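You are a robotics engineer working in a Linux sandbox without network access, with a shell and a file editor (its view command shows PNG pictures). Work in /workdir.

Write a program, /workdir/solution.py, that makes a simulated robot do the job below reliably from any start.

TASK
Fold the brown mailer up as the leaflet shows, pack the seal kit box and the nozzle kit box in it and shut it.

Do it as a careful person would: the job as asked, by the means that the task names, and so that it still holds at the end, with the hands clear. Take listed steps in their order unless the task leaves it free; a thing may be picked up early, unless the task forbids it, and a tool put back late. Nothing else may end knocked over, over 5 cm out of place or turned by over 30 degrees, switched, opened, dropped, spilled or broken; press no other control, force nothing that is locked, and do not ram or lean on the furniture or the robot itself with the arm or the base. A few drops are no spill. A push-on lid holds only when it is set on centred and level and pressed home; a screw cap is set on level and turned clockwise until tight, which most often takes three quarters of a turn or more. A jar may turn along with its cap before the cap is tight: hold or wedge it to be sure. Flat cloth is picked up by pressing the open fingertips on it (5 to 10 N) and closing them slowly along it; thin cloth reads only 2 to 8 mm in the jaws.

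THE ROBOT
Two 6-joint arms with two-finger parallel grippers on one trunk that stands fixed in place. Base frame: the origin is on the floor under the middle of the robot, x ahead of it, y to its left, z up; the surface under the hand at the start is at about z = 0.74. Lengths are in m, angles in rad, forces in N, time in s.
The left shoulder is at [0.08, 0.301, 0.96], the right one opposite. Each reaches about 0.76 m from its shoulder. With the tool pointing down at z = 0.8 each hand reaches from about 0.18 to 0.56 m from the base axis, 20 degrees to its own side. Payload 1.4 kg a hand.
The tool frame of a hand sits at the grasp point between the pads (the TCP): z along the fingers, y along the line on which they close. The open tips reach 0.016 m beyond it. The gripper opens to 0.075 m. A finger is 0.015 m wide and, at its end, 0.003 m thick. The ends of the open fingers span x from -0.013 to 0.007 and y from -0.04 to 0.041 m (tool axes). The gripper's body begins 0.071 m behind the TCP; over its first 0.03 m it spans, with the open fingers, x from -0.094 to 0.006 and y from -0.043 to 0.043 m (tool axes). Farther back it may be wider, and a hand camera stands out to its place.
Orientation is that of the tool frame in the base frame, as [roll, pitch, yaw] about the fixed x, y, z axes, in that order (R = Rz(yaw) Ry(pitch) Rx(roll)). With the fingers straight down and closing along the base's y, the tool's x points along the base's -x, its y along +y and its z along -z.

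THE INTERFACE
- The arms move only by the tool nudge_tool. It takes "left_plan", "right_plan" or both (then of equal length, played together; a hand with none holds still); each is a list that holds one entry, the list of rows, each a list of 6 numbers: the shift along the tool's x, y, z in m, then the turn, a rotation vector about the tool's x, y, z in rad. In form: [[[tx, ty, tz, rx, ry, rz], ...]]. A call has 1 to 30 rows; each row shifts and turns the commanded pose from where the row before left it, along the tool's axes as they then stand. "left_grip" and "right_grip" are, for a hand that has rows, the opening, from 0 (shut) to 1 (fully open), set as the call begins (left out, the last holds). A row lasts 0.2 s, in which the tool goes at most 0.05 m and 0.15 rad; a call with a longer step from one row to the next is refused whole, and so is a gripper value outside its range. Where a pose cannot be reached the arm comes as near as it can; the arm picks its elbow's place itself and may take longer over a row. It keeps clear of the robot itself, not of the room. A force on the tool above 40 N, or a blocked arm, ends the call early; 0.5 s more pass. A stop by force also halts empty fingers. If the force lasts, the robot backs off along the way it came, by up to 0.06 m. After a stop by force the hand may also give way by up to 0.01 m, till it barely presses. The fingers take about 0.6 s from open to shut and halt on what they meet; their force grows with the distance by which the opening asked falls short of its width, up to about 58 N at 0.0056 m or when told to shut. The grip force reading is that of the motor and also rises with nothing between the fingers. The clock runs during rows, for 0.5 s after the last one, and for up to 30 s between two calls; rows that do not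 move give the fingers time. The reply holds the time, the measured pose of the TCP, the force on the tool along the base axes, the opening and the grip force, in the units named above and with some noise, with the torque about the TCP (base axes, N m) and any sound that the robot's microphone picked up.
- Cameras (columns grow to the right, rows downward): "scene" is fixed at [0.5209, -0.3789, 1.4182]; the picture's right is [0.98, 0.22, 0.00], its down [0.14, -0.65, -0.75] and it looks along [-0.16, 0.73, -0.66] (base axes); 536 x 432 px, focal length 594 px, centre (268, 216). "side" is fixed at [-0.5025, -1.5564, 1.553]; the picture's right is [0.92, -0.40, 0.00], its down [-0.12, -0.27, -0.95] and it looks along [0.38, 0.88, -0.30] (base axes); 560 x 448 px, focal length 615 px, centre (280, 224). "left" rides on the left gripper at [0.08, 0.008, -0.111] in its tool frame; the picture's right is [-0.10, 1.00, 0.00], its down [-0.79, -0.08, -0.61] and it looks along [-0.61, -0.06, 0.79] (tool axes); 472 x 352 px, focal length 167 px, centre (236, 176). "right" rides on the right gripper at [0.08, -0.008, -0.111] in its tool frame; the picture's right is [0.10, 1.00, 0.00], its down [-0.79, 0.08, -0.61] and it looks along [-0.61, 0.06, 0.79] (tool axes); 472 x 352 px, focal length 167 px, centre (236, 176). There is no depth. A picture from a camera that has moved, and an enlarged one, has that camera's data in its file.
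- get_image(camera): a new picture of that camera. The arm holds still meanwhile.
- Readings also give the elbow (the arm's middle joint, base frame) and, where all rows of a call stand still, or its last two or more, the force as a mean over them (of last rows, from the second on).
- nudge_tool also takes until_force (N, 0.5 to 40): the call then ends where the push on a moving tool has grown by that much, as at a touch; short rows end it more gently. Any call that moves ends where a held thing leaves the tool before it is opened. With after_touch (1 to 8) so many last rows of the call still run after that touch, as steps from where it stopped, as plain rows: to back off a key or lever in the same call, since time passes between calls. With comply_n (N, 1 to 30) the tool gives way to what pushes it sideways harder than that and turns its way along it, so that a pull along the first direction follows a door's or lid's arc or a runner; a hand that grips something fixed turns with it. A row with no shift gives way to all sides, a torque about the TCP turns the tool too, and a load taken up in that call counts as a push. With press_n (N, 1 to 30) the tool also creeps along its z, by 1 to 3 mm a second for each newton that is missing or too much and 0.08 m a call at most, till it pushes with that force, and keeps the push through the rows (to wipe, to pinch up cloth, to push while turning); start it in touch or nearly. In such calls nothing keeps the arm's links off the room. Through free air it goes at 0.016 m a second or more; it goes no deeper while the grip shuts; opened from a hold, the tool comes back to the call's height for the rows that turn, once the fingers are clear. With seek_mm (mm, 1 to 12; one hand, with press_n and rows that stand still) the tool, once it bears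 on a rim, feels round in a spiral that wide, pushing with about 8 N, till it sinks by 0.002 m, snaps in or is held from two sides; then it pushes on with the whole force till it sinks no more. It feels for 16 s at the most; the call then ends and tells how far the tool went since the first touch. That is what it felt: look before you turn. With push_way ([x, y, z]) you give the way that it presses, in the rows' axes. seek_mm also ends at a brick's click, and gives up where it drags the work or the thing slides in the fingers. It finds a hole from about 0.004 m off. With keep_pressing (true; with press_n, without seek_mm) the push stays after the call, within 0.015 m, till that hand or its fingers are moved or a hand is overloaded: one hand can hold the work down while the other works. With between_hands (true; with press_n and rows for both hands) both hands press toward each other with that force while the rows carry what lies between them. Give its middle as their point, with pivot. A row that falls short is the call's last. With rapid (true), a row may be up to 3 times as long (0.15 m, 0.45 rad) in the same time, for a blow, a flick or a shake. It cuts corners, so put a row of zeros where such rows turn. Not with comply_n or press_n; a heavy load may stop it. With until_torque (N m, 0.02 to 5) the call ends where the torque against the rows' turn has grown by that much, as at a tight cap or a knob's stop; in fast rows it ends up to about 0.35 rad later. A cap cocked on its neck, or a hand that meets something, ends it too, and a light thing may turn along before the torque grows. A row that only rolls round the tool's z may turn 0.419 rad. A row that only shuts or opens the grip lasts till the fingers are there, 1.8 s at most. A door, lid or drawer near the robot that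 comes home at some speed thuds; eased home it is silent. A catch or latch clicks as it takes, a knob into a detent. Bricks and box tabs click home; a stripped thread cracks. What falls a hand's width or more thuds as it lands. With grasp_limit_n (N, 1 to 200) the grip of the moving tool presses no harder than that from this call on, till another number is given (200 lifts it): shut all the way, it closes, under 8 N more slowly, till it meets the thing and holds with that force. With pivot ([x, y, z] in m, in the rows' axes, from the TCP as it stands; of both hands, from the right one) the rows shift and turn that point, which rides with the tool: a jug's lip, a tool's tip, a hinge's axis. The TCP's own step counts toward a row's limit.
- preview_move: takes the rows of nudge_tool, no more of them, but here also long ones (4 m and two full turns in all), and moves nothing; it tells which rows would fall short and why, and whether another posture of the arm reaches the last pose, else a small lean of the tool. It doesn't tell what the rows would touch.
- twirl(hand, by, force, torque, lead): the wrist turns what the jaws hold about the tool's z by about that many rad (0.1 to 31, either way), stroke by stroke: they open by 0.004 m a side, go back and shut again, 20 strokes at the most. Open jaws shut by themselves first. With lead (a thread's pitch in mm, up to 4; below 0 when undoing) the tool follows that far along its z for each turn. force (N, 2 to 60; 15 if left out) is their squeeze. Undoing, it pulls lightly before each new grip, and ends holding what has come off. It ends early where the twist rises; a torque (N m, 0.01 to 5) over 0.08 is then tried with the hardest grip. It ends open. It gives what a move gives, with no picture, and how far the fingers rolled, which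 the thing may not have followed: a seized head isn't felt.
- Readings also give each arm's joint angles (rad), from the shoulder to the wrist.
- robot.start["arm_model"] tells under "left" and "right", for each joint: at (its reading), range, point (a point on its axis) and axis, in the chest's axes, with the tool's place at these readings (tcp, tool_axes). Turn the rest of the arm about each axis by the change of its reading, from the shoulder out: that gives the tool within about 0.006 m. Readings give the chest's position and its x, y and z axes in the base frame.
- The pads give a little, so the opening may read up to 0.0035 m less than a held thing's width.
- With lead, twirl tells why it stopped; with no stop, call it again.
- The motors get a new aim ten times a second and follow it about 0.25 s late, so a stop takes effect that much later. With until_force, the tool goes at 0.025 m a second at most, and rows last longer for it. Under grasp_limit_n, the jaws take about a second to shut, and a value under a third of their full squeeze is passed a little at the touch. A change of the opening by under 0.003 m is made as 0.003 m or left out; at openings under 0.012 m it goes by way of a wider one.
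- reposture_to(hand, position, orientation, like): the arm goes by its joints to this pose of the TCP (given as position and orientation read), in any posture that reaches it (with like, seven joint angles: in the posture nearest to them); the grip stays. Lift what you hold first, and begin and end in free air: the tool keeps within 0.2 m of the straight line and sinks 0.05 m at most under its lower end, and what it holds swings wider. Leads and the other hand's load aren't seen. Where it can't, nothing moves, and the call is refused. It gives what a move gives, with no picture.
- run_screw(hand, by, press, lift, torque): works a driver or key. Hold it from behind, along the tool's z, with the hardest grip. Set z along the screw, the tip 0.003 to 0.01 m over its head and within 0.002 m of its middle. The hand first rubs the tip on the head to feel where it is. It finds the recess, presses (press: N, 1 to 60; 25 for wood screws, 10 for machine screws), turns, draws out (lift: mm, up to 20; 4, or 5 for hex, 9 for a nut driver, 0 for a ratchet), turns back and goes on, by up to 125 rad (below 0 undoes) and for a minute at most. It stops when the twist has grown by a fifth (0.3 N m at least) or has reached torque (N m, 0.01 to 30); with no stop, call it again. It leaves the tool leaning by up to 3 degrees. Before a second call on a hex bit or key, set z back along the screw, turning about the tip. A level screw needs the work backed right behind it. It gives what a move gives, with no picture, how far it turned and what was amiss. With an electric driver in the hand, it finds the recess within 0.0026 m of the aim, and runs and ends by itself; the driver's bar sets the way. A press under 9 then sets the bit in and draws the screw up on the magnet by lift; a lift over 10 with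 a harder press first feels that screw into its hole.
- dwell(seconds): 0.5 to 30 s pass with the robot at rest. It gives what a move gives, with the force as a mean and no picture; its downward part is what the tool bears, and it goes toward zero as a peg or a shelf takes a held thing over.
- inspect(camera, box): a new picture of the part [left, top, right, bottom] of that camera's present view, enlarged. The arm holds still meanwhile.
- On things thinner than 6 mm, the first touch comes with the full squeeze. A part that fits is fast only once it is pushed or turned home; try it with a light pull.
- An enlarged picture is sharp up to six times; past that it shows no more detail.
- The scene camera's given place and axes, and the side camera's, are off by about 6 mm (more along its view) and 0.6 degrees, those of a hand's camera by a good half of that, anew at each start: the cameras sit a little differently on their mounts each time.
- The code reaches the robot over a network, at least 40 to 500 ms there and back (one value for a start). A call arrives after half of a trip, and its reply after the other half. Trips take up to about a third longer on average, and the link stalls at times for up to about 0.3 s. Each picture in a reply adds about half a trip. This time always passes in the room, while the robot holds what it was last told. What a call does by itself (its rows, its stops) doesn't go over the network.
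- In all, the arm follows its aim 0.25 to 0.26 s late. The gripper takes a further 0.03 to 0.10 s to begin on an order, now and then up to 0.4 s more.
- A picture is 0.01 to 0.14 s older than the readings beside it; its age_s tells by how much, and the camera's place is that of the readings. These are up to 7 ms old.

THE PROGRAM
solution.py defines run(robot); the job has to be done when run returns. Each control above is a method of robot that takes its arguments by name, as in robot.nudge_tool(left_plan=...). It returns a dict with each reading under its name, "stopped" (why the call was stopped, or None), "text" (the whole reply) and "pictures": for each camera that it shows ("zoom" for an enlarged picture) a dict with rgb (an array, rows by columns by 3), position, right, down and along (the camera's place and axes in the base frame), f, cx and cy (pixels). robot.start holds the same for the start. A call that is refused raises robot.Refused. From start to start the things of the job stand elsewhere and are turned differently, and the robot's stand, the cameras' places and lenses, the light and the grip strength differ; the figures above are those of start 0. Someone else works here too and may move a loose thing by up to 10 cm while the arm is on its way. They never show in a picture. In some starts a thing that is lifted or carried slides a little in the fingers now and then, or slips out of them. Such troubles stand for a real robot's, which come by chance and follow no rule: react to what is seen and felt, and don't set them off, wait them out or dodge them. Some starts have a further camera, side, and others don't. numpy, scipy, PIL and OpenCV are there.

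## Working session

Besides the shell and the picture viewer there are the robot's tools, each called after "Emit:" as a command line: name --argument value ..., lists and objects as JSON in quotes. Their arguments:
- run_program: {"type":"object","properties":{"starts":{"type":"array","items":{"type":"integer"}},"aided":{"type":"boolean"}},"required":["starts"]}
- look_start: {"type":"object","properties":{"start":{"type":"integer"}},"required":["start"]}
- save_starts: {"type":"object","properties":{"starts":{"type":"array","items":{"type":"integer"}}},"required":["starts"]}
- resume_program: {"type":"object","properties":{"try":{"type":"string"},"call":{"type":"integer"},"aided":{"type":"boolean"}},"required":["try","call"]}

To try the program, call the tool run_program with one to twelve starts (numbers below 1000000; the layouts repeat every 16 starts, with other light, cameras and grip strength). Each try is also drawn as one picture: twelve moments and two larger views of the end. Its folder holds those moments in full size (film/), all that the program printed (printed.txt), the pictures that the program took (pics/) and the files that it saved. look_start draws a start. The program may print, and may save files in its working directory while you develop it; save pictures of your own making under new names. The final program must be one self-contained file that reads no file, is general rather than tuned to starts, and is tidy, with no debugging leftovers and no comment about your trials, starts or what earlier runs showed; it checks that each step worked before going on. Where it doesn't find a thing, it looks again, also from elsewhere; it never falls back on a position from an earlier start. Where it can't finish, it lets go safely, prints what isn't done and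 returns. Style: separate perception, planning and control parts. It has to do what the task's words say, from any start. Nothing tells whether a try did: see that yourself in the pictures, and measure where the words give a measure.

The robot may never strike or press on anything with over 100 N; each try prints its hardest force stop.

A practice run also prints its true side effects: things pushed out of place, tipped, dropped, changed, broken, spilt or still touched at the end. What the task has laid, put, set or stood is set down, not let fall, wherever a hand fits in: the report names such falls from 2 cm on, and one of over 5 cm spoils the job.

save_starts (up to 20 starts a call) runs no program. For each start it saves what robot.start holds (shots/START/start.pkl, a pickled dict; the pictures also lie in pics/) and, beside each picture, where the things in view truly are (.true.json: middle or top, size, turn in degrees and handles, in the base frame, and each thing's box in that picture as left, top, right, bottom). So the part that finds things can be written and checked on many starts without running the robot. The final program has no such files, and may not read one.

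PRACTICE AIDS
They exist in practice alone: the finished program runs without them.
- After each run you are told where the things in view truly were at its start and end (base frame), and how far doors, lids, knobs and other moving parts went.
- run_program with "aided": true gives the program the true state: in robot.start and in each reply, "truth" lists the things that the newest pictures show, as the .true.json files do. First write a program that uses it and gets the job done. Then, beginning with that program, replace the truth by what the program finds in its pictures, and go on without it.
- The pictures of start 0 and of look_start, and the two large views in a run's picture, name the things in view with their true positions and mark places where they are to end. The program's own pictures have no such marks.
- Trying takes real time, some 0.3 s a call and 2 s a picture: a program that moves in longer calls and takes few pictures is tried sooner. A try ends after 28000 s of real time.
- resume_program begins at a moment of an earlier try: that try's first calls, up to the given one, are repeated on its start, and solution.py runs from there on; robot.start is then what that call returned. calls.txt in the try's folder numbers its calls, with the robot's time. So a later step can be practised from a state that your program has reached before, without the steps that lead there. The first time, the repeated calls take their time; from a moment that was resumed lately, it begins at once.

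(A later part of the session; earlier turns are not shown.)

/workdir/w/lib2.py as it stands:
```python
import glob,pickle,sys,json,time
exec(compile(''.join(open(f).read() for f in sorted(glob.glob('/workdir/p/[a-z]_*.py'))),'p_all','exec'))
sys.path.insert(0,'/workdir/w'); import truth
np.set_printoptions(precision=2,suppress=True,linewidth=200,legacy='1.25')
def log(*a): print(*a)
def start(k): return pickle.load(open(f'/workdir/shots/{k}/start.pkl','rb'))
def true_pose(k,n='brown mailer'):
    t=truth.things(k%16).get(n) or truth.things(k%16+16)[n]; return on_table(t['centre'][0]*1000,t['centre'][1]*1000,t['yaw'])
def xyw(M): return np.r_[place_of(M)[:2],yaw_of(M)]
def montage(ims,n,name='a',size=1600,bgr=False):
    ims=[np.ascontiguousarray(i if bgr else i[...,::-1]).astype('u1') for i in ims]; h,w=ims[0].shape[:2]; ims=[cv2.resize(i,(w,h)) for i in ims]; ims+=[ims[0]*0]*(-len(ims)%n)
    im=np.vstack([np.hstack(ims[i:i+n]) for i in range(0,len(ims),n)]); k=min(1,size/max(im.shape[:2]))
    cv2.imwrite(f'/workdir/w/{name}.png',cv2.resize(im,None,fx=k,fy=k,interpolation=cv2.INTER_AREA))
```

```bash
cd /workdir && cat p/h_control.py dev/harness.py b.py
```

```text
# ======================================================================================
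# Control
# ======================================================================================

@dataclass
class Way:
    """A true pose for a hand in the base frame, with the force that its point `at` is to exert there and a moment (N mm)."""
    tool: np.ndarray
    force: np.ndarray = field(default_factory=lambda: np.zeros(3))
    at: np.ndarray = field(default_factory=lambda: np.zeros(3))
    moment: np.ndarray = field(default_factory=lambda: np.zeros(3))

    def toward(self, other, t):
        return Way(blend(self.tool, other.tool, t), self.force + t * (other.force - self.force),
                   self.at + t * (other.at - self.at), self.moment + t * (other.moment - self.moment))


class Arms:
    """Moves the hands along true poses and keeps the newest readings."""
    MOST_LEAD = (95, 18)    # a command farther ahead of the hand than this counts as a blocked arm

    def __init__(self, robot):
        self.robot, self.reading, self.clicks = robot, robot.start, 0
        self.models = {hand: ArmModel(hand, inverse(self.read(hand)) @ picture_pose(robot.start["pictures"][hand]))
                       for hand in HANDS}
        self.aim = {hand: self.read(hand) for hand in HANDS}
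        self.last = {hand: Way(self.tool(hand)) for hand in HANDS}

    def call(self, name, **arguments):
        try:
            reply = getattr(self.robot, name)(**arguments)
        except self.robot.Refused as reason:
            raise Trouble(f"{name} was refused: {reason}") from None
        self.clicks += sum("click" in line for line in reply["text"].splitlines() if line.startswith("heard"))
        if "left_position" in reply:
            self.reading = reply
        return reply

    def read(self, hand):
        axes = Rotation.from_euler("xyz", self.reading[hand + "_orientation"]).as_matrix()
        return pose(np.multiply(self.reading[hand + "_position"], 1000), axes) @ pose(TCP_TO_TIP * Z)

    def joints(self, hand):
        return solve(hand, self.read(hand))

    def tool(self, hand):
        return self.models[hand].tool(self.joints(hand))

    def settle(self, hand):
        """Works out anew where the hand was last sent, after its model has changed."""
        self.last[hand] = Way(self.models[hand].tool(solve(hand, self.aim[hand])))

    def opening(self, hand):
        return self.reading[hand + "_gripper_width"] * 1000

    def points(self, hand):
        """Points on the hand where it is, and on the arm both there and where it is told to go."""
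        here, told = (arm_points(arm_parts(hand, solve(hand, tool), self.opening(hand))) for tool in (self.tool(hand), self.aim[hand]))
        return here[0], np.vstack([here[1], told[1]])

    def wait(self, seconds):
        self.call("dwell", seconds=seconds)

    def move(self, ways, step=8, swing=7, rest=0, openings=None, **options):
        """Leads each hand through its list of ways, by `step` mm and `swing` degrees a row at the most."""
        rows = {hand: [] for hand in ways}
        for number in range(max(map(len, ways.values()))):
            goals = {hand: path[min(number, len(path) - 1)] for hand, path in ways.items()}
            count = 1 + int(max(max(*np.divide(apart(self.last[hand].tool, goal.tool), (step, swing)),
                                    np.linalg.norm(goal.force - self.last[hand].force) / 5) for hand, goal in goals.items()))
            for hand, goal in goals.items():
                rows[hand] += [self.last[hand].toward(goal, (k + 1) / count) for k in range(count)]
                self.last[hand] = goal
        rows = {hand: path + path[-1:] * rest for hand, path in rows.items()}
        grips = {hand + "_grip": float(np.clip(width / FULL_OPENING, 0, 1)) for hand, width in (openings or {}).items()}
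        done, total, stops = 0, max(map(len, rows.values())), 0
        while done < total:
            plans = {hand + "_plan": [[self.row(hand, way) for way in path[done:done + 30]]] for hand, path in rows.items()}
            reply = self.call("nudge_tool", **plans, **(grips if done == 0 else {}), **options)
            for hand in HANDS:
                if reply["stopped"] or f"{hand} hand out of reach" in reply["text"]:
                    self.aim[hand] = self.read(hand)
            short = max(map(float, re.findall(r"short by ([0-9.]+) m", reply["text"])), default=0)
            if not reply["stopped"] and short > .012:
                self.last = {hand: Way(self.tool(hand)) for hand in HANDS}
                raise Trouble("an arm could not follow its way")
            if not reply["stopped"]:
                done += 30
            elif "left the tool" in reply["stopped"] and stops < 3:
                done, total, stops = done + int(re.search(r"row (\d+)", reply["stopped"])[1]) - 1, total + 1, stops + 1
                rows = {hand: (rows.get(hand, []) + [self.last[hand]] * total)[:total] for hand in HANDS}
            else:
                self.last = {hand: Way(self.tool(hand)) for hand in HANDS}
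                raise Trouble(f"a move ended early: {reply['stopped']}")

    def row(self, hand, way):
        """The next row of a plan: the step of the commanded TCP toward this way."""
        to_tcp = pose(-TCP_TO_TIP * Z)
        q = self.models[hand].command(way.tool)
        lead = give(hand, q, way.force, way.at, way.moment)
        lead /= max(1, *np.divide(apart(forward(hand, q), forward(hand, q + lead)), self.MOST_LEAD))
        goal = forward(hand, np.clip(q + lead, JOINT_LOW + (.02, .02, .3, .02, .02, .02), JOINT_HIGH - .02))
        change = inverse(self.aim[hand] @ to_tcp) @ goal @ to_tcp
        shift, swing = place_of(change), to_rotvec(change)
        shift, swing = shift * 49 / max(np.linalg.norm(shift), 49), swing * .149 / max(np.linalg.norm(swing), .149)
        self.aim[hand] = self.aim[hand] @ to_tcp @ pose(shift, from_rotvec(swing)) @ inverse(to_tcp)
        return [*(shift / 1000).tolist(), *swing.tolist()]

    def grip(self, hand, opening, force=200, rest=3):
        self.move({hand: [self.last[hand]]}, rest=rest, openings={hand: opening}, grasp_limit_n=force)

    def travel(self, hand, goal, opening, scene, load=None):
        """Takes a hand through free air to a pose. Its opening changes on the way, unless it carries a load."""
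        def router(width):
            return Router(hand, width, scene, self.points(OTHER[hand]), load)

        def withdraw(width):
            corners = router(width).way_out(solve(hand, self.last[hand].tool))
            if len(corners) > 1:
                self.move({hand: [Way(forward(hand, q)) for q in corners[1:]]}, step=12)

        q = solve(hand, self.last[hand].tool)
        if joint_margin(q) < .06:
            self.move({hand: [Way(forward(hand, np.clip(q, JOINT_LOW + (.07, .07, .6, .07, .07, .07), JOINT_HIGH - .07)))]})
        withdraw(self.opening(hand))
        if not load and abs(opening - self.opening(hand)) > 3:
            withdraw(max(opening, self.opening(hand)))
            self.grip(hand, opening, rest=2)
        through, arrive = router(opening).route(solve(hand, self.last[hand].tool), solve(hand, goal))
        self.move({hand: thin_out(list(through), 25, 7)}, step=25)
        if len(arrive) > 1:
            self.move({hand: [Way(tool) for tool in arrive[1:]]}, step=10)


def thin_out(tools, step, swing):
    """Ways through just as many of the poses as keep them within a row of each other."""
    kept = [tools[0]]
    for before, tool in zip(tools, tools[1:]):
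        if max(np.divide(apart(kept[-1], tool), (step, swing))) >= 1 and kept[-1] is not before:
            kept.append(before)
    return [Way(tool) for tool in kept + [tools[-1]]]


def picture_pose(picture):
    u, _, v = np.linalg.svd(np.c_[picture["right"], picture["down"], picture["along"]])
    return pose(np.multiply(picture["position"], 1000), u @ v)


class Eyes:
    """Takes pictures, and knows where the cameras truly are."""

    def __init__(self, arms):
        self.arms, self.lenses = arms, arms.robot.start["pictures"]
        self.scene_camera = picture_pose(self.lenses["scene"])

    def camera(self, name):
        return self.arms.models[name].camera(self.arms.joints(name)) if name in HANDS else self.scene_camera

    def view(self, name, points=None, spread=None):
        """A camera's picture, enlarged round these points if they fill little of it."""
        lens, box = self.lenses[name], None
        if points is not None:
            size, local = vec(*lens["rgb"].shape[1::-1]), apply(inverse(self.camera(name)), points)
            pixels = np.clip((lens["cx"], lens["cy"]) + lens["f"] * local[:, :2] / np.maximum(local[:, 2:], 1), 0, size)
            half = size * max((np.ptp(pixels, axis=0) / size).max() / 2 + 30 * lens["f"] / np.abs(local[:, 2]).mean() / size[1], .09)
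            if half[0] < .42 * size[0]:
                middle = np.clip((pixels.min(0) + pixels.max(0)) / 2, half, size - half)
                box = np.rint(np.r_[middle - half, middle + half]).astype(int).tolist()
        if box:
            picture = self.arms.call("inspect", camera=name, box=box)["pictures"]["zoom"]
        else:
            picture = self.arms.call("get_image", camera=name)["pictures"][name]
        return View(picture, self.camera(name), spread or ((1, .2) if name in HANDS else (.3, .02)))


# ---------------- development harness (aided) ----------------
import pickle,base64,zlib,time,traceback
np.set_printoptions(precision=1,suppress=True,linewidth=200,legacy='1.25')
LOG=open('log.txt','w')
def log(*a): print(*[round(float(x),2) if isinstance(x,(float,np.floating)) else x for x in a],file=LOG,flush=True)
TNAME={'front wall':'front','back wall':'back','lid':'lid','tuck flap':'tuck'}
for _s in SIDES: TNAME.update({f'{_s} front ear':f'{_s} front ear',f'{_s} back ear':f'{_s} back ear',f'{_s} outer wall':f'{_s} outer',f'{_s} wall top':f'{_s} top',f'{_s} inner wall':f'{_s} inner',f'{_s} lid wing':f'{_s} wing'})
def short(n): return ''.join(w[0] for w in n.split()) if ' ' in n else n
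def xyw(M): return np.r_[place_of(M)[:2],yaw_of(M)]
class Dev:
    T=np.eye(4); c=(0,70,80); half=210; n=0; k=0; things={}; tilt=0; cams={}
_call=Arms.call
def call(self,name,**kw):
    r=_call(self,name,**kw); Dev.n+=1
    extra=[l for l in r['text'].split('\n') if not l.startswith(('time','left_','right_','chest','stops so')) and 'joints allow' not in l]
    if extra and name in('nudge_tool','dwell'): log('   !',Dev.n,' | '.join(extra)[:300])
    return r
Arms.call=call
def absorb(truth,scene):
    pts=[];M=None
    for t in truth:
        n=t['name']
        if n=='brown mailer': M=t
        elif n[13:] in TNAME:
            p=TNAME[n[13:]]; scene.angles[p]=t['now']
            if p in('front','back','left outer','right outer','left top','right top','lid','tuck'): pts.append((p,np.array(t['pivot'])*1000))
        elif 'mailer' not in n and 'centre' in t: Dev.things[n if 'kit' in n else n+str(np.round(t['centre'][:2],2))]=t
    if M is None: return
    P=panel_poses(scene.angles); Dev.tilt=M['tilt']
    A=np.array([[0,0,0]]+[apply(P[p],PANELS[p].pivot) for p,_ in pts]); B=np.array([np.array(M['centre'])*1000]+[b for _,b in pts])
    x=least_squares(lambda x:np.r_[(apply(on_table(*x),A)-B)[:,:2].ravel(),wrap(x[2]-M['yaw'])],[*B[0,:2],M['yaw']],loss='soft_l1').x
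    scene.mailer=Dev.T@on_table(*x)
def true_kit(n):
    t=Dev.things[n]; return Dev.T@on_table(*np.array(t['centre'][:2])*1000,t['yaw'])
def look(self):
    tr=[]
    for c in Dev.cams: tr+=self.arms.call('get_image',camera=c)['truth']
    absorb(tr,self.scene)
def info(self,lab=''):
    a=self.arms; Mi=inverse(self.scene.mailer)
    log(f'[{Dev.n}]',lab,*[f"{h[0].upper()} {place_of(Mi@a.tool(h))} err{Mi[:3,:3]@place_of(a.tool(h)-a.last[h].tool)} F{Mi[:3,:3]@a.reading[h+'_contact_force']} w{a.opening(h):.1f}" for h in HANDS if a.tool(h)[2,3]<990])
def snap(self,lab,cams=('side',),c=None,half=None):
    c,half=c or Dev.c,half or Dev.half
    self.info(lab); sc=Scene(self.scene.mailer,{},None); tr=[]
    for cam in cams:
        if cam in HANDS: r=self.arms.call('get_image',camera=cam); im=r['pictures'][cam]['rgb']
        else:
            T,f,W,H=Dev.cams[cam]; d=apply(inverse(T)@self.scene.mailer,vec(*c)); u=vec(W,H)/2+f*d[:2]/d[2]; hw=f*half/d[2]
            r=self.arms.call('inspect',camera=cam,box=[int(max(0,u[0]-hw)),int(max(0,u[1]-hw*.8)),int(min(W,u[0]+hw)),int(min(H,u[1]+hw*.8))]); im=r['pictures']['zoom']['rgb']
        im=cv2.resize(im,(480,384),interpolation=cv2.INTER_AREA); cv2.putText(im,f'{Dev.n} {lab}',(4,18),0,.6,(255,255,0),2)
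        cv2.imwrite(f's{Dev.k:03d}.png',im[...,::-1]); Dev.k+=1; tr+=r.get('truth',[])
    absorb(tr,sc); D=inverse(self.scene.mailer)@sc.mailer
    log('      ',f'dM={np.r_[place_of(D)[:2],yaw_of(D)]} tilt={Dev.tilt}',' '.join(f'{short(k)}={v:.0f}' for k,v in sc.angles.items() if abs(v)>.9))
def save(self,name):
    a=self.arms
    pickle.dump(dict(dev={k:getattr(Dev,k) for k in('n','things','cams','T')},aim=a.aim,last={h:w.__dict__ for h,w in a.last.items()},models={h:m.__dict__ for h,m in a.models.items()},
        mailer=self.scene.mailer,angles=self.scene.angles,contents=self.scene.contents,w={h:a.opening(h) for h in HANDS},ground=(self.ground.heights,self.ground.table),
        kits=[k.place for k in self.kits],cam=self.eyes.scene_camera,lookouts=self.lookouts,extra=getattr(self,'memory',None),
        lenses={n:{**{k:p[k] for k in('f','cx','cy')},'rgb':np.zeros(p['rgb'].shape[:2],bool)} for n,p in self.eyes.lenses.items()}),open(name+'.st','wb'))
    log('SAVED',name,'call',Dev.n,'mailer',xyw(self.scene.mailer))
Job.look,Job.info,Job.snap,Job.save=look,info,snap,save
def setup(robot):
    if STATE:
        d=pickle.loads(zlib.decompress(base64.b64decode(STATE))); a=Arms.__new__(Arms); a.robot,a.reading,a.clicks=robot,robot.start,0
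        for k,v in d['dev'].items(): setattr(Dev,k,v)
        a.aim=d['aim']; a.last={h:Way(**w) for h,w in d['last'].items()}; a.models={}
        for h,m in d['models'].items(): a.models[h]=ArmModel(h,None); a.models[h].__dict__.update(m)
        j=Job.__new__(Job); j.arms=a; j.eyes=Eyes.__new__(Eyes); j.eyes.arms,j.eyes.lenses,j.eyes.scene_camera=a,d['lenses'],d['cam']
        j.kits=kit_boxes(); j.ground=Ground(*d['ground']); j.lookouts=d['lookouts']; j.memory=d['extra']
        for k,p in zip(j.kits,d['kits']): k.place=p
        j.scene=Scene(d['mailer'],d['angles'],j.ground.with_kits(j.kits),d['contents'])
        if 'left_position' not in a.reading: a.wait(.5)
        return j
    j=Job(robot); t=time.time()
    Dev.cams={k:(picture_pose(p),p['f'],p['rgb'].shape[1],p['rgb'].shape[0]) for k,p in robot.start['pictures'].items() if k not in HANDS}
    j.survey(); log('survey took',time.time()-t,'sim',j.arms.reading['time'])
    if 'truth' in robot.start:
        s=Scene(None,{},None); absorb(robot.start['truth'],s); Dev.T=j.scene.mailer@inverse(s.mailer); log('frame',xyw(j.scene.mailer)-xyw(s.mailer))
        for k in j.kits:
            if k.name in Dev.things: e=xyw(inverse(true_kit(k.name))@k.place); log(k.name,'error',e[:2],wrap(e[2],180))
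    j.save('survey')
    return j
def run(robot):
    t=time.time(); j=None
    try: j=setup(robot); main(j)
    except Exception as e:
        log('ABORT',traceback.format_exc()[-700:] if not isinstance(e,Trouble) else e)
        if j: j.snap('abort',tuple(Dev.cams))
    log('took',time.time()-t)
def zoom(self,lab,cam,c,half):
    """close view round mailer-frame point c, with any camera"""
    if cam in HANDS:
        T=self.arms.models[cam].camera(self.arms.joints(cam)); f,W,H=167,472,352
    else: T,f,W,H=Dev.cams[cam]
    d=apply(inverse(T)@self.scene.mailer,vec(*c)); u=vec(W,H)/2+f*d[:2]/d[2]; hw=f*half/d[2]
    r=self.arms.call('inspect',camera=cam,box=[int(max(0,u[0]-hw)),int(max(0,u[1]-hw*.8)),int(min(W,u[0]+hw)),int(min(H,u[1]+hw*.8))]); im=r['pictures']['zoom']['rgb']
    im=cv2.resize(im,(480,384),interpolation=cv2.INTER_AREA); cv2.putText(im,f'{Dev.n} {lab}',(4,18),0,.6,(255,255,0),2)
    cv2.imwrite(f's{Dev.k:03d}.png',im[...,::-1]); Dev.k+=1
    log('      ',' '.join(f"{short(TNAME[t['name'][13:]])}={t['now']:.1f}" for t in r.get('truth',[]) if t['name'][13:] in TNAME and abs(t['now'])>.5))
Job.zoom=zoom
def tips(self,hand,lab=''):
    a=self.arms; T=inverse(self.scene.mailer)@a.tool(hand); w=a.opening(hand)
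    log(f'[{Dev.n}]',lab,'tips',apply(T,(0,w/2,0)),apply(T,(0,-w/2,0)),'z',T[:3,2]*57.3,'w',w,'g',a.reading[hand+'_grasp_force'],'F',np.array(a.reading[hand+'_contact_force']))
Job.tips=tips
def peek(self,hand,target,places):
    """move hand so that its camera is at one of the places (mailer frame) and sees target"""
    a=self.arms; axes,lean=attitudes(60); mount=a.models[hand].mount
    p,w=(v.astype(int) for v in grid(range(len(places)),range(len(axes))))
    cam=vec(*places)[p]; tools=pose(cam-apply(axes[w],place_of(mount)),axes[w])
    d=unit(((vec(*target)-cam)[:,None]@(tools@mount)[:,:3,:3])[:,0]); ok=(d[:,2]>.8)&(d[:,1]<.12)
    s=Strokes(tools[:,None],75,[self.scene.angles],p*.3+(1-d[:,2]))[ok]; s=within_reach(s,hand,self.scene.mailer)
    r=Router(hand,75.,self.scene,a.points(OTHER[hand])); c=r.clearance(solve(hand,self.scene.mailer@s.tools[:,0])); s=s[c>16].best(1)
    log('peek',ok.sum(),(c>16).sum(),place_of(s.tools[0,0]@mount))
    a.travel(hand,self.scene.mailer@s.tools[0,0],75,self.scene)
Job.peek=peek
#!/usr/bin/env python3
"""b.py EXP [state] : p/*.py + dev/harness.py + dev/EXP.py -> solution.py"""
import sys,pickle,base64,zlib,py_compile,glob,os
src=''.join(open(f).read() for f in sorted(glob.glob('/workdir/p/[a-z]_*.py')))
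src+='STATE='+(repr(base64.b64encode(zlib.compress(open(sys.argv[2],'rb').read()))) if len(sys.argv)>2 else 'None')+'\n'
open('/workdir/solution.py','w').write(src+open('/workdir/dev/harness.py').read()+open(f'/workdir/dev/{sys.argv[1]}.py').read()); py_compile.compile('/workdir/solution.py',doraise=True)
```

```bash
cd /workdir && cat p/j_job.py; for f in e6 e13 e15 e16 e17 f1; do echo "## $f"; cat dev/$f.py; done; cat w/t13.py
```

```text
# ======================================================================================
# The job
# ======================================================================================

class Job:
    def __init__(self, robot):
        self.arms = Arms(robot)
        self.eyes, self.kits, self.ground, self.scene = Eyes(self.arms), kit_boxes(), None, None
        self.lookouts = {}

    def router(self, hand):
        return Router(hand, FULL_OPENING, self.scene, self.arms.points(OTHER[hand]))

    def park(self, *hands):
        """Takes hands out of the way, to where their cameras see the mailer."""
        arms, mailer = self.arms, self.scene.mailer
        for hand in hands:
            place, tool = self.lookouts.get(hand, (None, None))
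            if place is None or max(np.divide(apart(place, mailer), (30, 12))) > 1 or self.router(hand).clearance(solve(hand, tool[None]))[0] < 20:
                tool = lookout(hand, arms.models[hand].mount, self.router(hand), self.scene.points(), place_of(self.eyes.scene_camera))
                self.lookouts[hand] = mailer, tool
            if max(apart(arms.last[hand].tool, tool)) > 3:
                arms.travel(hand, tool, arms.opening(hand), self.scene)

    def sight(self, hand):
        """Looks at the flat blank to learn where a hand truly is."""
        model = self.arms.models[hand]
        view = self.eyes.view(hand, self.scene.points(), (15, 4) if len(model.sightings) < 3 else (8, 1.5))
        found = locate_camera(view, self.scene.mailer)
        log('  sight', hand, found, locate_camera.fit.count, locate_camera.fit.agreement, np.round(apart(view.camera @ inverse(model.mount), self.arms.tool(hand)), 1))
        if found:
            model.sightings.append((self.arms.joints(hand), view.camera))
            self.residuals = model.fit()
            self.arms.settle(hand)
        return [view] if found else []

    def survey(self):
        """Finds the flat blank, calibrates the cameras and the arms on it, and maps the table."""
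        arms, eyes = self.arms, self.eyes
        views = {name: eyes.view(name, None, (15, 4) if name in HANDS else (10, 1.5)) for name in ("scene",) + HANDS}
        blank, score = find_blank([views["scene"]])
        if score < .6:
            blank, score = find_blank(views.values())
        located = [name for name, view in views.items() if locate_camera(view, blank)]
        if not located:
            raise Trouble("the flat mailer is not in sight")
        eyes.scene_camera = views["scene"].camera
        for hand in set(located) & set(HANDS):
            arms.models[hand].sightings = [(arms.joints(hand), views[hand].camera)]
            arms.models[hand].fit()
            arms.settle(hand)
        rough = Ground.around(bare_table(views.values(), blank, Ground.CELL))
        under_arms = np.any([Ground.within(np.vstack(arms.points(hand)), 40) for hand in HANDS], 0)
        self.scene = Scene(blank, dict.fromkeys(CREASES, 0.0), Ground(np.clip(rough.heights, 35, np.where(under_arms, 110, 300)), rough.table))
        views = []
        for hand in HANDS:
            self.park(OTHER[hand])
            for tool in survey_poses(hand, arms.models[hand].mount, self.router(hand), blank, 7):
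                arms.travel(hand, tool, FULL_OPENING, self.scene)
                views += self.sight(hand)
            self.park(hand)
            views += self.sight(hand)
            log('residuals', self.residuals)
        close = eyes.view("scene", self.scene.points(), (10, 1.5))
        log('scene', locate_camera(close, blank), locate_camera.fit.count, np.round(apart(close.camera, eyes.scene_camera), 2))
        eyes.scene_camera = close.camera
        views.append(eyes.view("scene"))
        change = frame_error(arms.models)
        eyes.scene_camera, blank = change @ eyes.scene_camera, change @ blank
        for view in views:
            view.camera = change @ view.camera
        for hand, model in arms.models.items():
            model.sightings = [(q, change @ camera) for q, camera in model.sightings]
            model.fit()
            arms.settle(hand)
        bare = bare_table(views, blank, Ground.CELL)
        for kit in self.kits:
            place, score = find_kit(kit, views)
            kit.place, share = fit_kit(kit, [eyes.view(name, apply(place, kit.corners * 1.3)) for name in ("scene",)], place)
            log(kit.name, score, share, xyw(place), xyw(kit.place))
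            bare |= Ground.within(apply(kit.place, kit.corners), 12)
        self.ground = Ground.around(bare)
        self.scene = Scene(blank, self.scene.angles, self.ground.with_kits(self.kits))
        self.views = views

    def roll_up(self, roll, wait=10, squeeze=9, press=22):
        arms, mailer = self.arms, self.scene.mailer
        _, hand, stroke = choose([(roll, roll.strokes(self.scene.angles))], self.scene)
        notes = stroke.first_notes()
        log('roll', roll.flap, hand, notes, stroke.cost)

        def way(lean, opening, height=0.0, force=press, pull=0.0):
            tool, pin = roll.tool(notes, lean, opening, height)
            return Way(mailer @ tool, -force * Z - pull * mailer[:3, :3] @ PANELS[roll.flap].out, pin)

        roll = replace(roll, rest=self.scene.angles[roll.flap])
        self.park(OTHER[hand])
        arms.travel(hand, way(-3.5, FULL_OPENING, 12).tool, FULL_OPENING, self.scene)
        for _ in range(7):
            flat = roll.rest < 8
            leans = (-3.5, 0, 3, 6, 10, 18, 26, min(34, roll.lean)) if flat else np.linspace(0, roll.lean, 7)
            arms.move({hand: [way(leans[0], FULL_OPENING, force=0), way(leans[0], FULL_OPENING)]}, step=5)
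            ways = [way(lean, roll.opening(lean, roll.carried(lean)) - 3, pull=3) for lean in leans]
            arms.move({hand: ways[:1]}, rest=5, openings={hand: 48 if flat else 0}, grasp_limit_n=squeeze)
            w0 = arms.opening(hand)
            arms.move({hand: ways[1:]}, swing=2.5 if flat else 4.5, rest=1)
            self.tips(hand, f'rest {roll.rest:.0f} w0 {w0:.1f}')
            bend = roll.carried(leans[-1]) if arms.opening(hand) > 50 or not flat else 0
            if bend - leans[-1] > 40 and roll.end > 120:
                arms.move({hand: [way(roll.lean, BOARD)]}, step=10, rest=2, grasp_limit_n=2 * squeeze)
                if arms.opening(hand) < 20:
                    bend = roll.end
            if bend >= roll.end:
                arms.wait(wait)
                self.snap('held')
            arms.move({hand: [way(leans[-1] * .9, FULL_OPENING, 0, press / 2)]}, step=15, rest=1, openings={hand: FULL_OPENING},
                      grasp_limit_n=200)
            arms.move({hand: [way(leans[-1] * .6, FULL_OPENING, 0, 4), way(leans[-1] * .3, FULL_OPENING, 6, 0)]})
            roll = replace(roll, rest=max(roll.rest, sprung_back(bend) * (1 if bend >= roll.end else .85)))
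            if bend >= roll.end:
                break
        self.scene.angles[roll.flap] = roll.rest
        self.look()
        self.snap('released')

    def hold_down(self, hand, hold, press=14):
        tool, at = self.scene.mailer @ hold.tools[0, 0], hold.notes["at"][0]
        self.arms.travel(hand, pose(10 * Z) @ tool, hold.openings[0, 0], self.scene)
        self.arms.move({hand: [Way(tool, at=at), Way(tool, -press * Z, at)]}, step=5)

    def hold_wall(self, hand, hold):
        tool = self.scene.mailer @ hold.tools[0, 0]
        self.arms.travel(hand, tool @ pose(-40 * Z), hold.openings[0, 0], self.scene)
        self.arms.move({hand: [Way(tool)]})
        self.arms.grip(hand, 0, 40, rest=5)
        self.arms.move({hand: [Way(tool, -8 * Z)]})

    def release_wall(self, hand):
        tool = self.arms.last[hand].tool
        self.arms.move({hand: [Way(tool)]}, rest=1)
        self.arms.grip(hand, 22)
        self.arms.move({hand: [Way(tool @ pose(-40 * Z))]})

    def let_go(self, hand):
        tool = self.arms.last[hand].tool
        self.arms.move({hand: [Way(tool), Way(pose(10 * Z) @ tool)]})

    def sweep(self, sweep, spots, wait=10, beyond=10, watch=0, press=0, hold_force=14):
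        arms, mailer, start = self.arms, self.scene.mailer, sweep.angles[sweep.flap]
        strokes = sweep.strokes()
        hand, stroke, hold = choose_pair(strokes, (pins(spots, strokes.states[1::2]) if spots else wall_pinches(strokes.states[1::2])), self.scene)
        notes = {name: values[0] for name, values in stroke.notes.items()}
        log('sweep', sweep.flap, hand, notes['spot'], notes['follow'], 'z', notes['axes'][:3, 2], 'x', notes['axes'][:3, 0], stroke.cost, 'hold', place_of(hold.tools[0, 0]), hold.tools[0, 0, :3, 0], hold.cost)

        def way(angle, gap=0.0):
            return Way(mailer @ sweep.tool(notes, angle, gap), mailer[:3, :3] @ sweep.force(notes, angle))

        self.park(*HANDS)
        self.hold_down(OTHER[hand], hold, hold_force) if spots else self.hold_wall(OTHER[hand], hold)
        arms.travel(hand, way(start, 8).tool, 0, self.scene)
        self.info('ready')
        path = np.linspace(start, sweep.end + beyond, 13)
        for part in np.array_split(path, watch or 1):
            arms.move({hand: [way(angle) for angle in part]}, step=5)
            if watch: self.snap(f'{part[-1]:.0f}')
        if press:
            self.snap('over')
            normal = unit(mailer[:3, :3] @ sweep.normal(sweep.end) - 3 * Z)
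            arms.move({hand: [Way(way(sweep.end + 8).tool, press * normal)]}, rest=4)
            arms.move({hand: [Way(way(sweep.end).tool, press * .6 * normal)]})
        arms.wait(wait)
        self.snap('held')
        back = [Way(way(angle).tool) for angle in np.linspace(sweep.end, sprung_back(sweep.end), 4)]
        arms.move({hand: back + [Way(way(sprung_back(sweep.end), 8).tool)]}, step=5)
        self.scene.angles[sweep.flap] = sprung_back(sweep.end)
        self.look()
        self.snap('released')
        self.let_go(OTHER[hand]) if spots else self.release_wall(OTHER[hand])

    def tuck_in(self):
        arms, mailer, tuck = self.arms, self.scene.mailer, Tuck(dict(self.scene.angles))
        _, hand, stroke = choose([(tuck, tuck.strokes())], self.scene)
        notes = stroke.first_notes()
        log('tuck', hand, notes, stroke.cost, stroke.openings[0])
        self.park(OTHER[hand])
        arms.travel(hand, mailer @ stroke.tools[0, 0], stroke.openings[0, 0], self.scene)
        bias = np.zeros(3)
        for station in tuck.stations():
            tool, opening, at = tuck.tool(notes, station)
            arms.move({hand: [Way(pose(bias) @ mailer @ tool, -station[4] * (Z + .25 * (20 < station[0] < 80) * mailer[:3, 1]), at)]}, step=7, swing=5, rest=1, openings={hand: opening}, grasp_limit_n=200)
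            bias = np.clip(bias + .5 * Z * (apply(mailer @ tool, at) - apply(arms.tool(hand), at)), -6, 6)
            self.snap(str(np.round(station[:2])))
            log('   bias', bias @ mailer[:3, :3])
        self.scene.angles.update(tuck.state(station))
        arms.move({hand: [Way(mailer @ tool, -12 * Z, at)]})
        arms.wait(10)
        self.snap('pressed')
        arms.move({hand: [Way(mailer @ tool), Way(mailer @ stroke.tools[0, -1])]})
        self.snap('released')
        self.look()

    def hoist(self, watch=0):
        arms, mailer, hoist = self.arms, self.scene.mailer, Hoist(dict(self.scene.angles))
        strokes = hoist.strokes(0) + hoist.strokes(12) + hoist.strokes(-10)
        spots = [(s * x, y, BOARD, (x - 130) / 20 - y / 100) for s in (1, -1) for x in (130, 138) for y in (-32, -18)]
        hand, stroke, hold = choose_pair(strokes, pins(spots, strokes.states[6:10]), self.scene)
        notes = stroke.first_notes()
        log('hoist', hand, notes, stroke.cost, 'hold', place_of(hold.tools[0, 0]), hold.tools[0, 0, :3, 0], hold.tools[0, 0, :3, 2], hold.cost)
        stations = hoist.stations(notes["lean"])
        ways = [Way(mailer @ hoist.tool(notes, station), mailer[:3, :3] @ hoist.force(station), (TUCK_END - TUCK_Y - hoist.DEPTH) * Z) for station in stations]
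        self.park(*HANDS)
        self.hold_down(OTHER[hand], hold, 18)
        arms.travel(hand, mailer @ stroke.tools[0, 0], stroke.openings[0, 0], self.scene)
        arms.move({hand: ways[:1]})
        arms.grip(hand, 0, rest=4)
        if arms.opening(hand) < .8 and 'DRY' not in globals():
            raise Trouble("the tuck flap is not in the hand")
        for k in range(1, len(ways)):
            arms.move({hand: ways[k:k + 1]}, step=10, swing=5)
            if watch and k in (1, 3, 5, 7, 8): self.snap(str(stations[k][:3]))
            if k == hoist.FARTHEST:
                arms.wait(10)
        arms.grip(hand, stroke.openings[0, -1])
        arms.move({hand: [Way(mailer @ stroke.tools[0, -1])]})
        self.scene.angles.update(back=82, lid=0, tuck=0)
        self.let_go(OTHER[hand])
        self.look()
        self.snap('released')

    def stand_wall(self, wall):
        arms, mailer = self.arms, self.scene.mailer
        side, hand, stroke = choose([(side, ear_holds(wall, side, self.scene.angles)) for side in SIDES], self.scene)
        above, grip, half, upright, away = mailer @ stroke.tools[0]
        log('stand', wall, side, hand, stroke.first_notes(), stroke.cost)
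        self.park(OTHER[hand])
        arms.travel(hand, above, stroke.openings[0, 0], self.scene)
        arms.move({hand: [Way(grip)]})
        arms.grip(hand, 0, 40, rest=5)
        self.snap('on', ('scene',))
        arms.move({hand: [Way(grip, -4 * Z), Way(half, -4 * Z), Way(upright, -4 * Z)]}, swing=4, rest=5)
        self.snap('upright', ('scene',))
        arms.move({hand: [Way(upright)]})
        arms.grip(hand, stroke.openings[0, -1])
        arms.move({hand: [Way(away)]})
        self.scene.angles.update(stroke.states[-1], **{wall: 87})
        self.snap('up')

    def wrap_side(self, side, watch=()):
        arms, mailer, wrap = self.arms, self.scene.mailer, Wrap(side, dict(self.scene.angles))
        strokes = wrap.strokes()
        hand, stroke, hold = choose_pair(strokes, wall_pinches(strokes.states[2::3]), self.scene, until=-1)
        notes = stroke.first_notes()
        log('wrap', side, hand, notes, stroke.cost, 'hold', place_of(hold.tools[0, 0]), hold.tools[0, 0, :3, 0], hold.tools[0, 0, :3, 2], hold.cost)
        self.park(*HANDS)
        self.hold_wall(OTHER[hand], hold)
        clicks = arms.clicks
        arms.travel(hand, mailer @ stroke.tools[0, 0], 0, self.scene)
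        arms.move({hand: [Way(mailer @ stroke.tools[0, 1])]})
        for k, station in enumerate(wrap.stations()):
            tool, opening = wrap.tool(notes, station)
            arms.move({hand: [Way(mailer @ tool, mailer[:3, :3] @ wrap.force(station))]}, step=9, rest=int(station[1] > 140),
                      openings={hand: opening}, grasp_limit_n=200)
            if k in (13, 15,): self.snap(str(np.round(station[:2])), watch)
        arms.grip(hand, 0, 25)
        self.snap('pinched', watch)
        self.scene.angles.update(wrap.state(station))
        self.release_wall(OTHER[hand])
        self.park(OTHER[hand])
        pinch = inverse(mailer) @ arms.tool(hand)
        for angle, moment in ((0, 0), (3, 800), (6, 1400), (9, 1600), (12, 1700), (15, 1800), (18, 1900)):
            if arms.clicks > clicks:
                break
            arms.move({hand: [Way(mailer @ wrap.rolled(pinch, angle), -10 * Z, moment=-SIDES[side] * moment * mailer[:3, 1])]}, swing=2, rest=2)
        arms.move({hand: [Way(arms.tool(hand))]}, rest=2, openings={hand: arms.opening(hand) + 14}, grasp_limit_n=200)
        self.snap('open', watch)
        arms.move({hand: [Way(arms.last[hand].tool @ pose(-85 * Z))]})
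        self.look()

    def press_ridge(self, side):
        holds = pins([(SIDES[side] * 83, y, 67, abs(y) / 50) for y in (0, -10, 10)], [self.scene.angles])
        holds.cost += 2 * (1 - np.abs(holds.tools[:, 0, 0, 0]))
        _, hand, hold = choose([(side, holds)], self.scene)
        self.park(OTHER[hand])
        self.hold_down(hand, hold, 16)
        self.arms.wait(1)
        self.tips(hand, 'ridge')
        self.snap('ridge', ('scene',))
        self.let_go(hand)
        self.look()

    def pack(self, kit, level):
        arms, scene = self.arms, self.scene
        _, hand, move = choose([(kit, kit_moves(kit, level, scene))], scene)
        above, grasp, over, placed, _, _ = scene.mailer @ move.tools[0]
        log('pack', hand, move.first_notes(), move.cost)
        self.park(OTHER[hand])
        arms.travel(hand, above, FULL_OPENING, scene)
        arms.move({hand: [Way(grasp)]}, rest=1)
        arms.grip(hand, 0, 20, rest=6)
        self.tips(hand, 'grasped')
        arms.move({hand: [Way(pose(30 * Z) @ grasp)]}, rest=3)
        self.tips(hand, 'lifted')
        arms.travel(hand, over, kit.size[1], scene, (kit.solid(), inverse(grasp) @ kit.place))
        arms.move({hand: [Way(pose(20 * Z) @ placed), Way(placed, -2 * Z)]}, step=6, rest=2)
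        self.snap('placed', ('scene',))
        arms.move({hand: [Way(placed)]}, rest=3, openings={hand: move.openings[0, 4]})
        arms.move({hand: [Way(pose(20 * Z) @ placed), Way(over)]})
        kit.place = placed @ inverse(grasp) @ kit.place
        scene.contents = np.vstack([scene.contents, apply(inverse(scene.mailer) @ kit.place, kit.solid().points)])

    def lead(self, routes, watch=()):
        """Takes the mailer by its front wall along the first of the routes that an arm can follow."""
        arms, start = self.arms, self.scene.mailer
        places, hand, hold = choose_hold(routes, self.scene)
        above, grip, (upright, away) = *hold.tools[0, :2], start @ hold.tools[0, -2:]
        log('lead', hand, hold.first_notes(), hold.cost)
        self.park(OTHER[hand])
        arms.travel(hand, start @ above, hold.openings[0, 0], self.scene)
        arms.move({hand: [Way(start @ grip)]})
        arms.grip(hand, 0, 40, rest=5)
        for k, part in enumerate(np.split(places, watch)):
            arms.move({hand: [Way(start @ place @ grip) for place in part]}, step=10, swing=4, rest=3)
            if watch: self.snap(f'part {k}', ('scene',))
        self.scene.mailer = start @ places[-1]
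        arms.move({hand: [Way(upright, -3 * Z)]}, swing=4, rest=3)
        arms.move({hand: [Way(upright)]})
        arms.grip(hand, hold.openings[0, 0])
        arms.move({hand: [Way(away)]})
        self.snap('led')
        self.look()

    def carry(self, goal):
        start = self.scene.mailer
        self.lead([[inverse(start) @ blend(start, goal, t) for t in np.linspace(0, part, 6)] for part in (1, .7, .5, .3)])

    def rock(self, side):
        self.lead([[rocked(side, part * most) for part in (0, .25, .5, .75, 1, .75, .5, .25, 0)] for most in (56, 48, 42)], (5,))
        self.scene.angles[side + " outer"] = max(self.scene.angles[side + " outer"], 15)
## e6
def main(j):
    Dev.c,Dev.half=(0,0,60),190
    for w,y in(('front',-104),('back',104)):
        j.sweep(Sweep(w,((60,y),(-60,y),(25,y),(-25,y)),148,dict(j.scene.angles)),[(s*x,yy,3,0) for s in(1,-1) for x in(130,140) for yy in(-32,-18,0,18,32)],beyond=0,press=18,hold_force=18); j.look(); j.save(w)
    Dev.c,Dev.half=(0,0,60),150
    j.carry(on_table(400,-15,-92)); j.save('carried')
    for name in ('left back ear','right back ear','right front ear','left front ear'):
        s=SIDES[name.split()[0]]; y=-1 if 'front' in name else 1
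        spots=[(-s*x,yy,3,x/200) for x in(35,55,70) for yy in (-20,-5,10)]
        j.sweep(Sweep(name,((s*122,63*y),(s*122,70*y)),140,dict(j.scene.angles)),spots); j.look()
    j.park(*HANDS); j.save('ears')
    Dev.c,Dev.half=(0,0,70),220
    j.rock('left'); j.rock('right'); j.save('rocked')
    Dev.c,Dev.half=(-90,0,50),130
    j.stand_wall('back'); j.park(*HANDS); j.look(); j.save('stood')
    j.wrap_side('left',[(x,y,3,(x+20)/150) for x in(30,50) for y in(-38,-20,0,20)],('scene',)); j.park(*HANDS); j.snap('side',('side','scene')); j.save('left')
## e13
def main(j):
    Dev.c,Dev.half=(0,0,70),220
    j.rock('left'); j.rock('right')
    Dev.c,Dev.half=(-90,0,50),130
    j.stand_wall('back'); j.park(*HANDS); j.look(); j.save('stood'); Dev.k=20
    arms,mailer,wrap=j.arms,j.scene.mailer,Wrap('left',dict(j.scene.angles))
    def see(l): j.zoom(l,'right',(-76,0,14),40); j.tips('left')
    strokes=wrap.strokes(); spots=[(x,y,3,(x+20)/150) for x in(30,50) for y in(-38,-20,0,20)]
    hand,stroke,hold=choose_pair(strokes,pins(spots,strokes.states[2::3]),j.scene); notes=stroke.first_notes(); log(notes)
    j.hold_down(OTHER[hand],hold)
    arms.travel(hand,mailer@stroke.tools[0,0],0,j.scene); arms.move({hand:[Way(mailer@stroke.tools[0,1])]})
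    for k,station in enumerate(wrap.stations()):
        tool,opening=wrap.tool(notes,station)
        arms.move({hand:[Way(mailer@tool,mailer[:3,:3]@wrap.force(station))]},step=9,openings={hand:opening},grasp_limit_n=200)
        if k in(9,11,13): j.snap(str(station[1]),('scene',))
        if k==14:
            j.scene.angles.update(wrap.state(station)); j.let_go('right')
            j.peek('right',(-80,0,3),[(x,y,z) for z in(90,110,130,150) for x in(60,90,120) for y in(0,-30,30)]); j.save('f150')
        if k>=14: see(str(station[1]))
    arms.move({hand:[Way(mailer@tool,-5*Z)]},openings={hand:0},rest=4,grasp_limit_n=30); see('pinch'); j.save('pinch')
    c=vec(-89.5,0,65)
    for a in(7,14,20):
        arms.move({'left':[Way(mailer@pose(c)@turn(Y,a)@pose(-c)@tool,-6*Z)]},rest=2,swing=2.5); see(str(a))
    for w in(18,24,34): arms.grip('left',w); see(f'w{w}')
## e15
def main(j):
    for side,s in SIDES.items():
        Dev.c,Dev.half=(90*s,0,50),130
        j.wrap_side(side,('scene',)); j.press_ridge(side); j.park(*HANDS); j.look(); j.save(side)
    j.snap('done',('scene','side'),(0,0,60),170)
## e16
def main(j):
    Dev.c,Dev.half=(0,0,50),150
    for n,level in(('seal',0),('nozzle',20)):
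        k=true_kit(n); log(k.size,Dev.things[n+' kit box']); j.scene.ground=true_ground(n+' kit'); j.pack(k,level); j.park(*HANDS); j.look(); j.snap(n,('scene',))
    j.save('packed')
## e17
def why(st,scene):
    for h in HANDS:
        a=within_reach(st,h,scene.mailer); b=clear_of_room(a,h,scene) if len(a) else a; c=clear_of_card(b,h,scene.contents) if len(b) else b; d=arm_clear_of_card(c.best(300),h,scene) if len(c) else c
        log(h,len(st),'card-only',len(clear_of_card(st,h,scene.contents)),'reach',len(a),'room',len(b),'card',len(c),'arm',len(d))
def detail(st,scene,h,which):
    for k in which:
        out=[]
        for n,state in enumerate(st.states):
            T=st.tools[k,n]; q=solve(h,scene.mailer@T); parts=finger_parts(T,st.openings[k,n])+[(PALM[h],T)]
            d=min((float(sol.distance(pl,card_points(state,[p]))),p,'fFP'[i]) for p in PANELS for i,(sol,pl) in enumerate(parts) if i==2 or p not in st.held+st.touched)
            out.append(f'{d[0]:.0f}{d[2]}:{short(d[1])} j{joint_margin(q):.2f}@{np.minimum(q-JOINT_LOW,JOINT_HIGH-q).argmin()}')
        log({n:np.round(v[k],1).tolist() for n,v in st.notes.items() if v.ndim<3},' | '.join(out))
def main(j):
    Dev.c,Dev.half=(0,0,100),170
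    why(Tuck(dict(j.scene.angles)).strokes(),j.scene)
    j.tuck_in(); j.park(*HANDS); j.snap('end',('scene','side'))
## f1
def main(j):
    log({h:np.r_[m.values[6:9],m.values[9:11]*1000] for h,m in j.arms.models.items()})
    pickle.dump([(v.camera,v.f,v.centre) for v in j.views],open('views.pkl','wb'))
exec(open('/workdir/w/lib2.py').read())
A=dict.fromkeys(CREASES,0.)
def T(name,st):
    t=time.time(); c=clear_of_card(st,'right',np.zeros((0,3))); print(name,st.tools.shape[:2],len(c),f'{time.time()-t:.1f}s',c.cost.min().round(2) if len(c) else None); return c
R={}
R['front']=T('front',Roll('front',63.1,(-60,-40,40,60),52,140,('floor','front')).strokes(A)); A['front']=82
R['tuck']=T('tuck',Roll('tuck',57,(-35,0,35),50,140,('lid','tuck')).strokes(A)); A['tuck']=82
h=Hoist(dict(A)); st=h.strokes(0)+h.strokes(12)+h.strokes(-10); R['hoist']=T('hoist',st)
T('pins',pins([(s*x,y,BOARD,0) for s in(1,-1) for x in(130,138) for y in(-32,-18)],st.states[6:10])); A.update(back=82,tuck=0)
for w,y in(('front',-104),('back',104)):
    t=time.time(); st=Sweep(w,((60,y),(-60,y),(25,y),(-25,y)),148,dict(A)).strokes(); print(time.time()-t); R['press '+w]=T(w,st); A[w]=86
T('pins',pins([(s*x,yy,3,0) for s in(1,-1) for x in(130,140) for yy in(-32,-18,0,18,32)],st.states[1::2]))
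for name in ('left back ear','right back ear','right front ear','left front ear'):
    s=SIDES[name.split()[0]]; y=-1 if 'front' in name else 1
    st=Sweep(name,((s*122,63*y),(s*122,70*y)),140,dict(A)).strokes(); R[name]=T(name,st); A[name]=90
    T('pins',pins([(-s*x,yy,3,x/200) for x in(35,55,70) for yy in (-20,-5,10)],st.states[1::2]))
A.update({'left outer':15,'right outer':15})
R['stand']=T('stand',ear_holds('back','left',A))
for side in SIDES:
    w=Wrap(side,dict(A)); st=w.strokes(); R['wrap '+side]=T('wrap',st); T('pinch',wall_pinches(st.states[2::3])); A.update(w.state(w.stations()[-1]))
R['carry']=T('hold',wall_holds(A))
for side,s in SIDES.items():
    st=Sweep(side+' wing',((s*119,156),(s*122,166)),140,dict(A)).strokes(); R[side+' wing']=T('wing',st); A[side+' wing']=90
R['lid']=T('lid',Tuck(dict(A)).strokes())
x,y,w=grid(np.arange(280,500,20),np.arange(-240,361,20),np.arange(-200,21,10)); P=on_table(x,y,w)
pickle.dump({k:(v.tools,v.cost) for k,v in R.items()},open('w/R.pkl','wb'))
```

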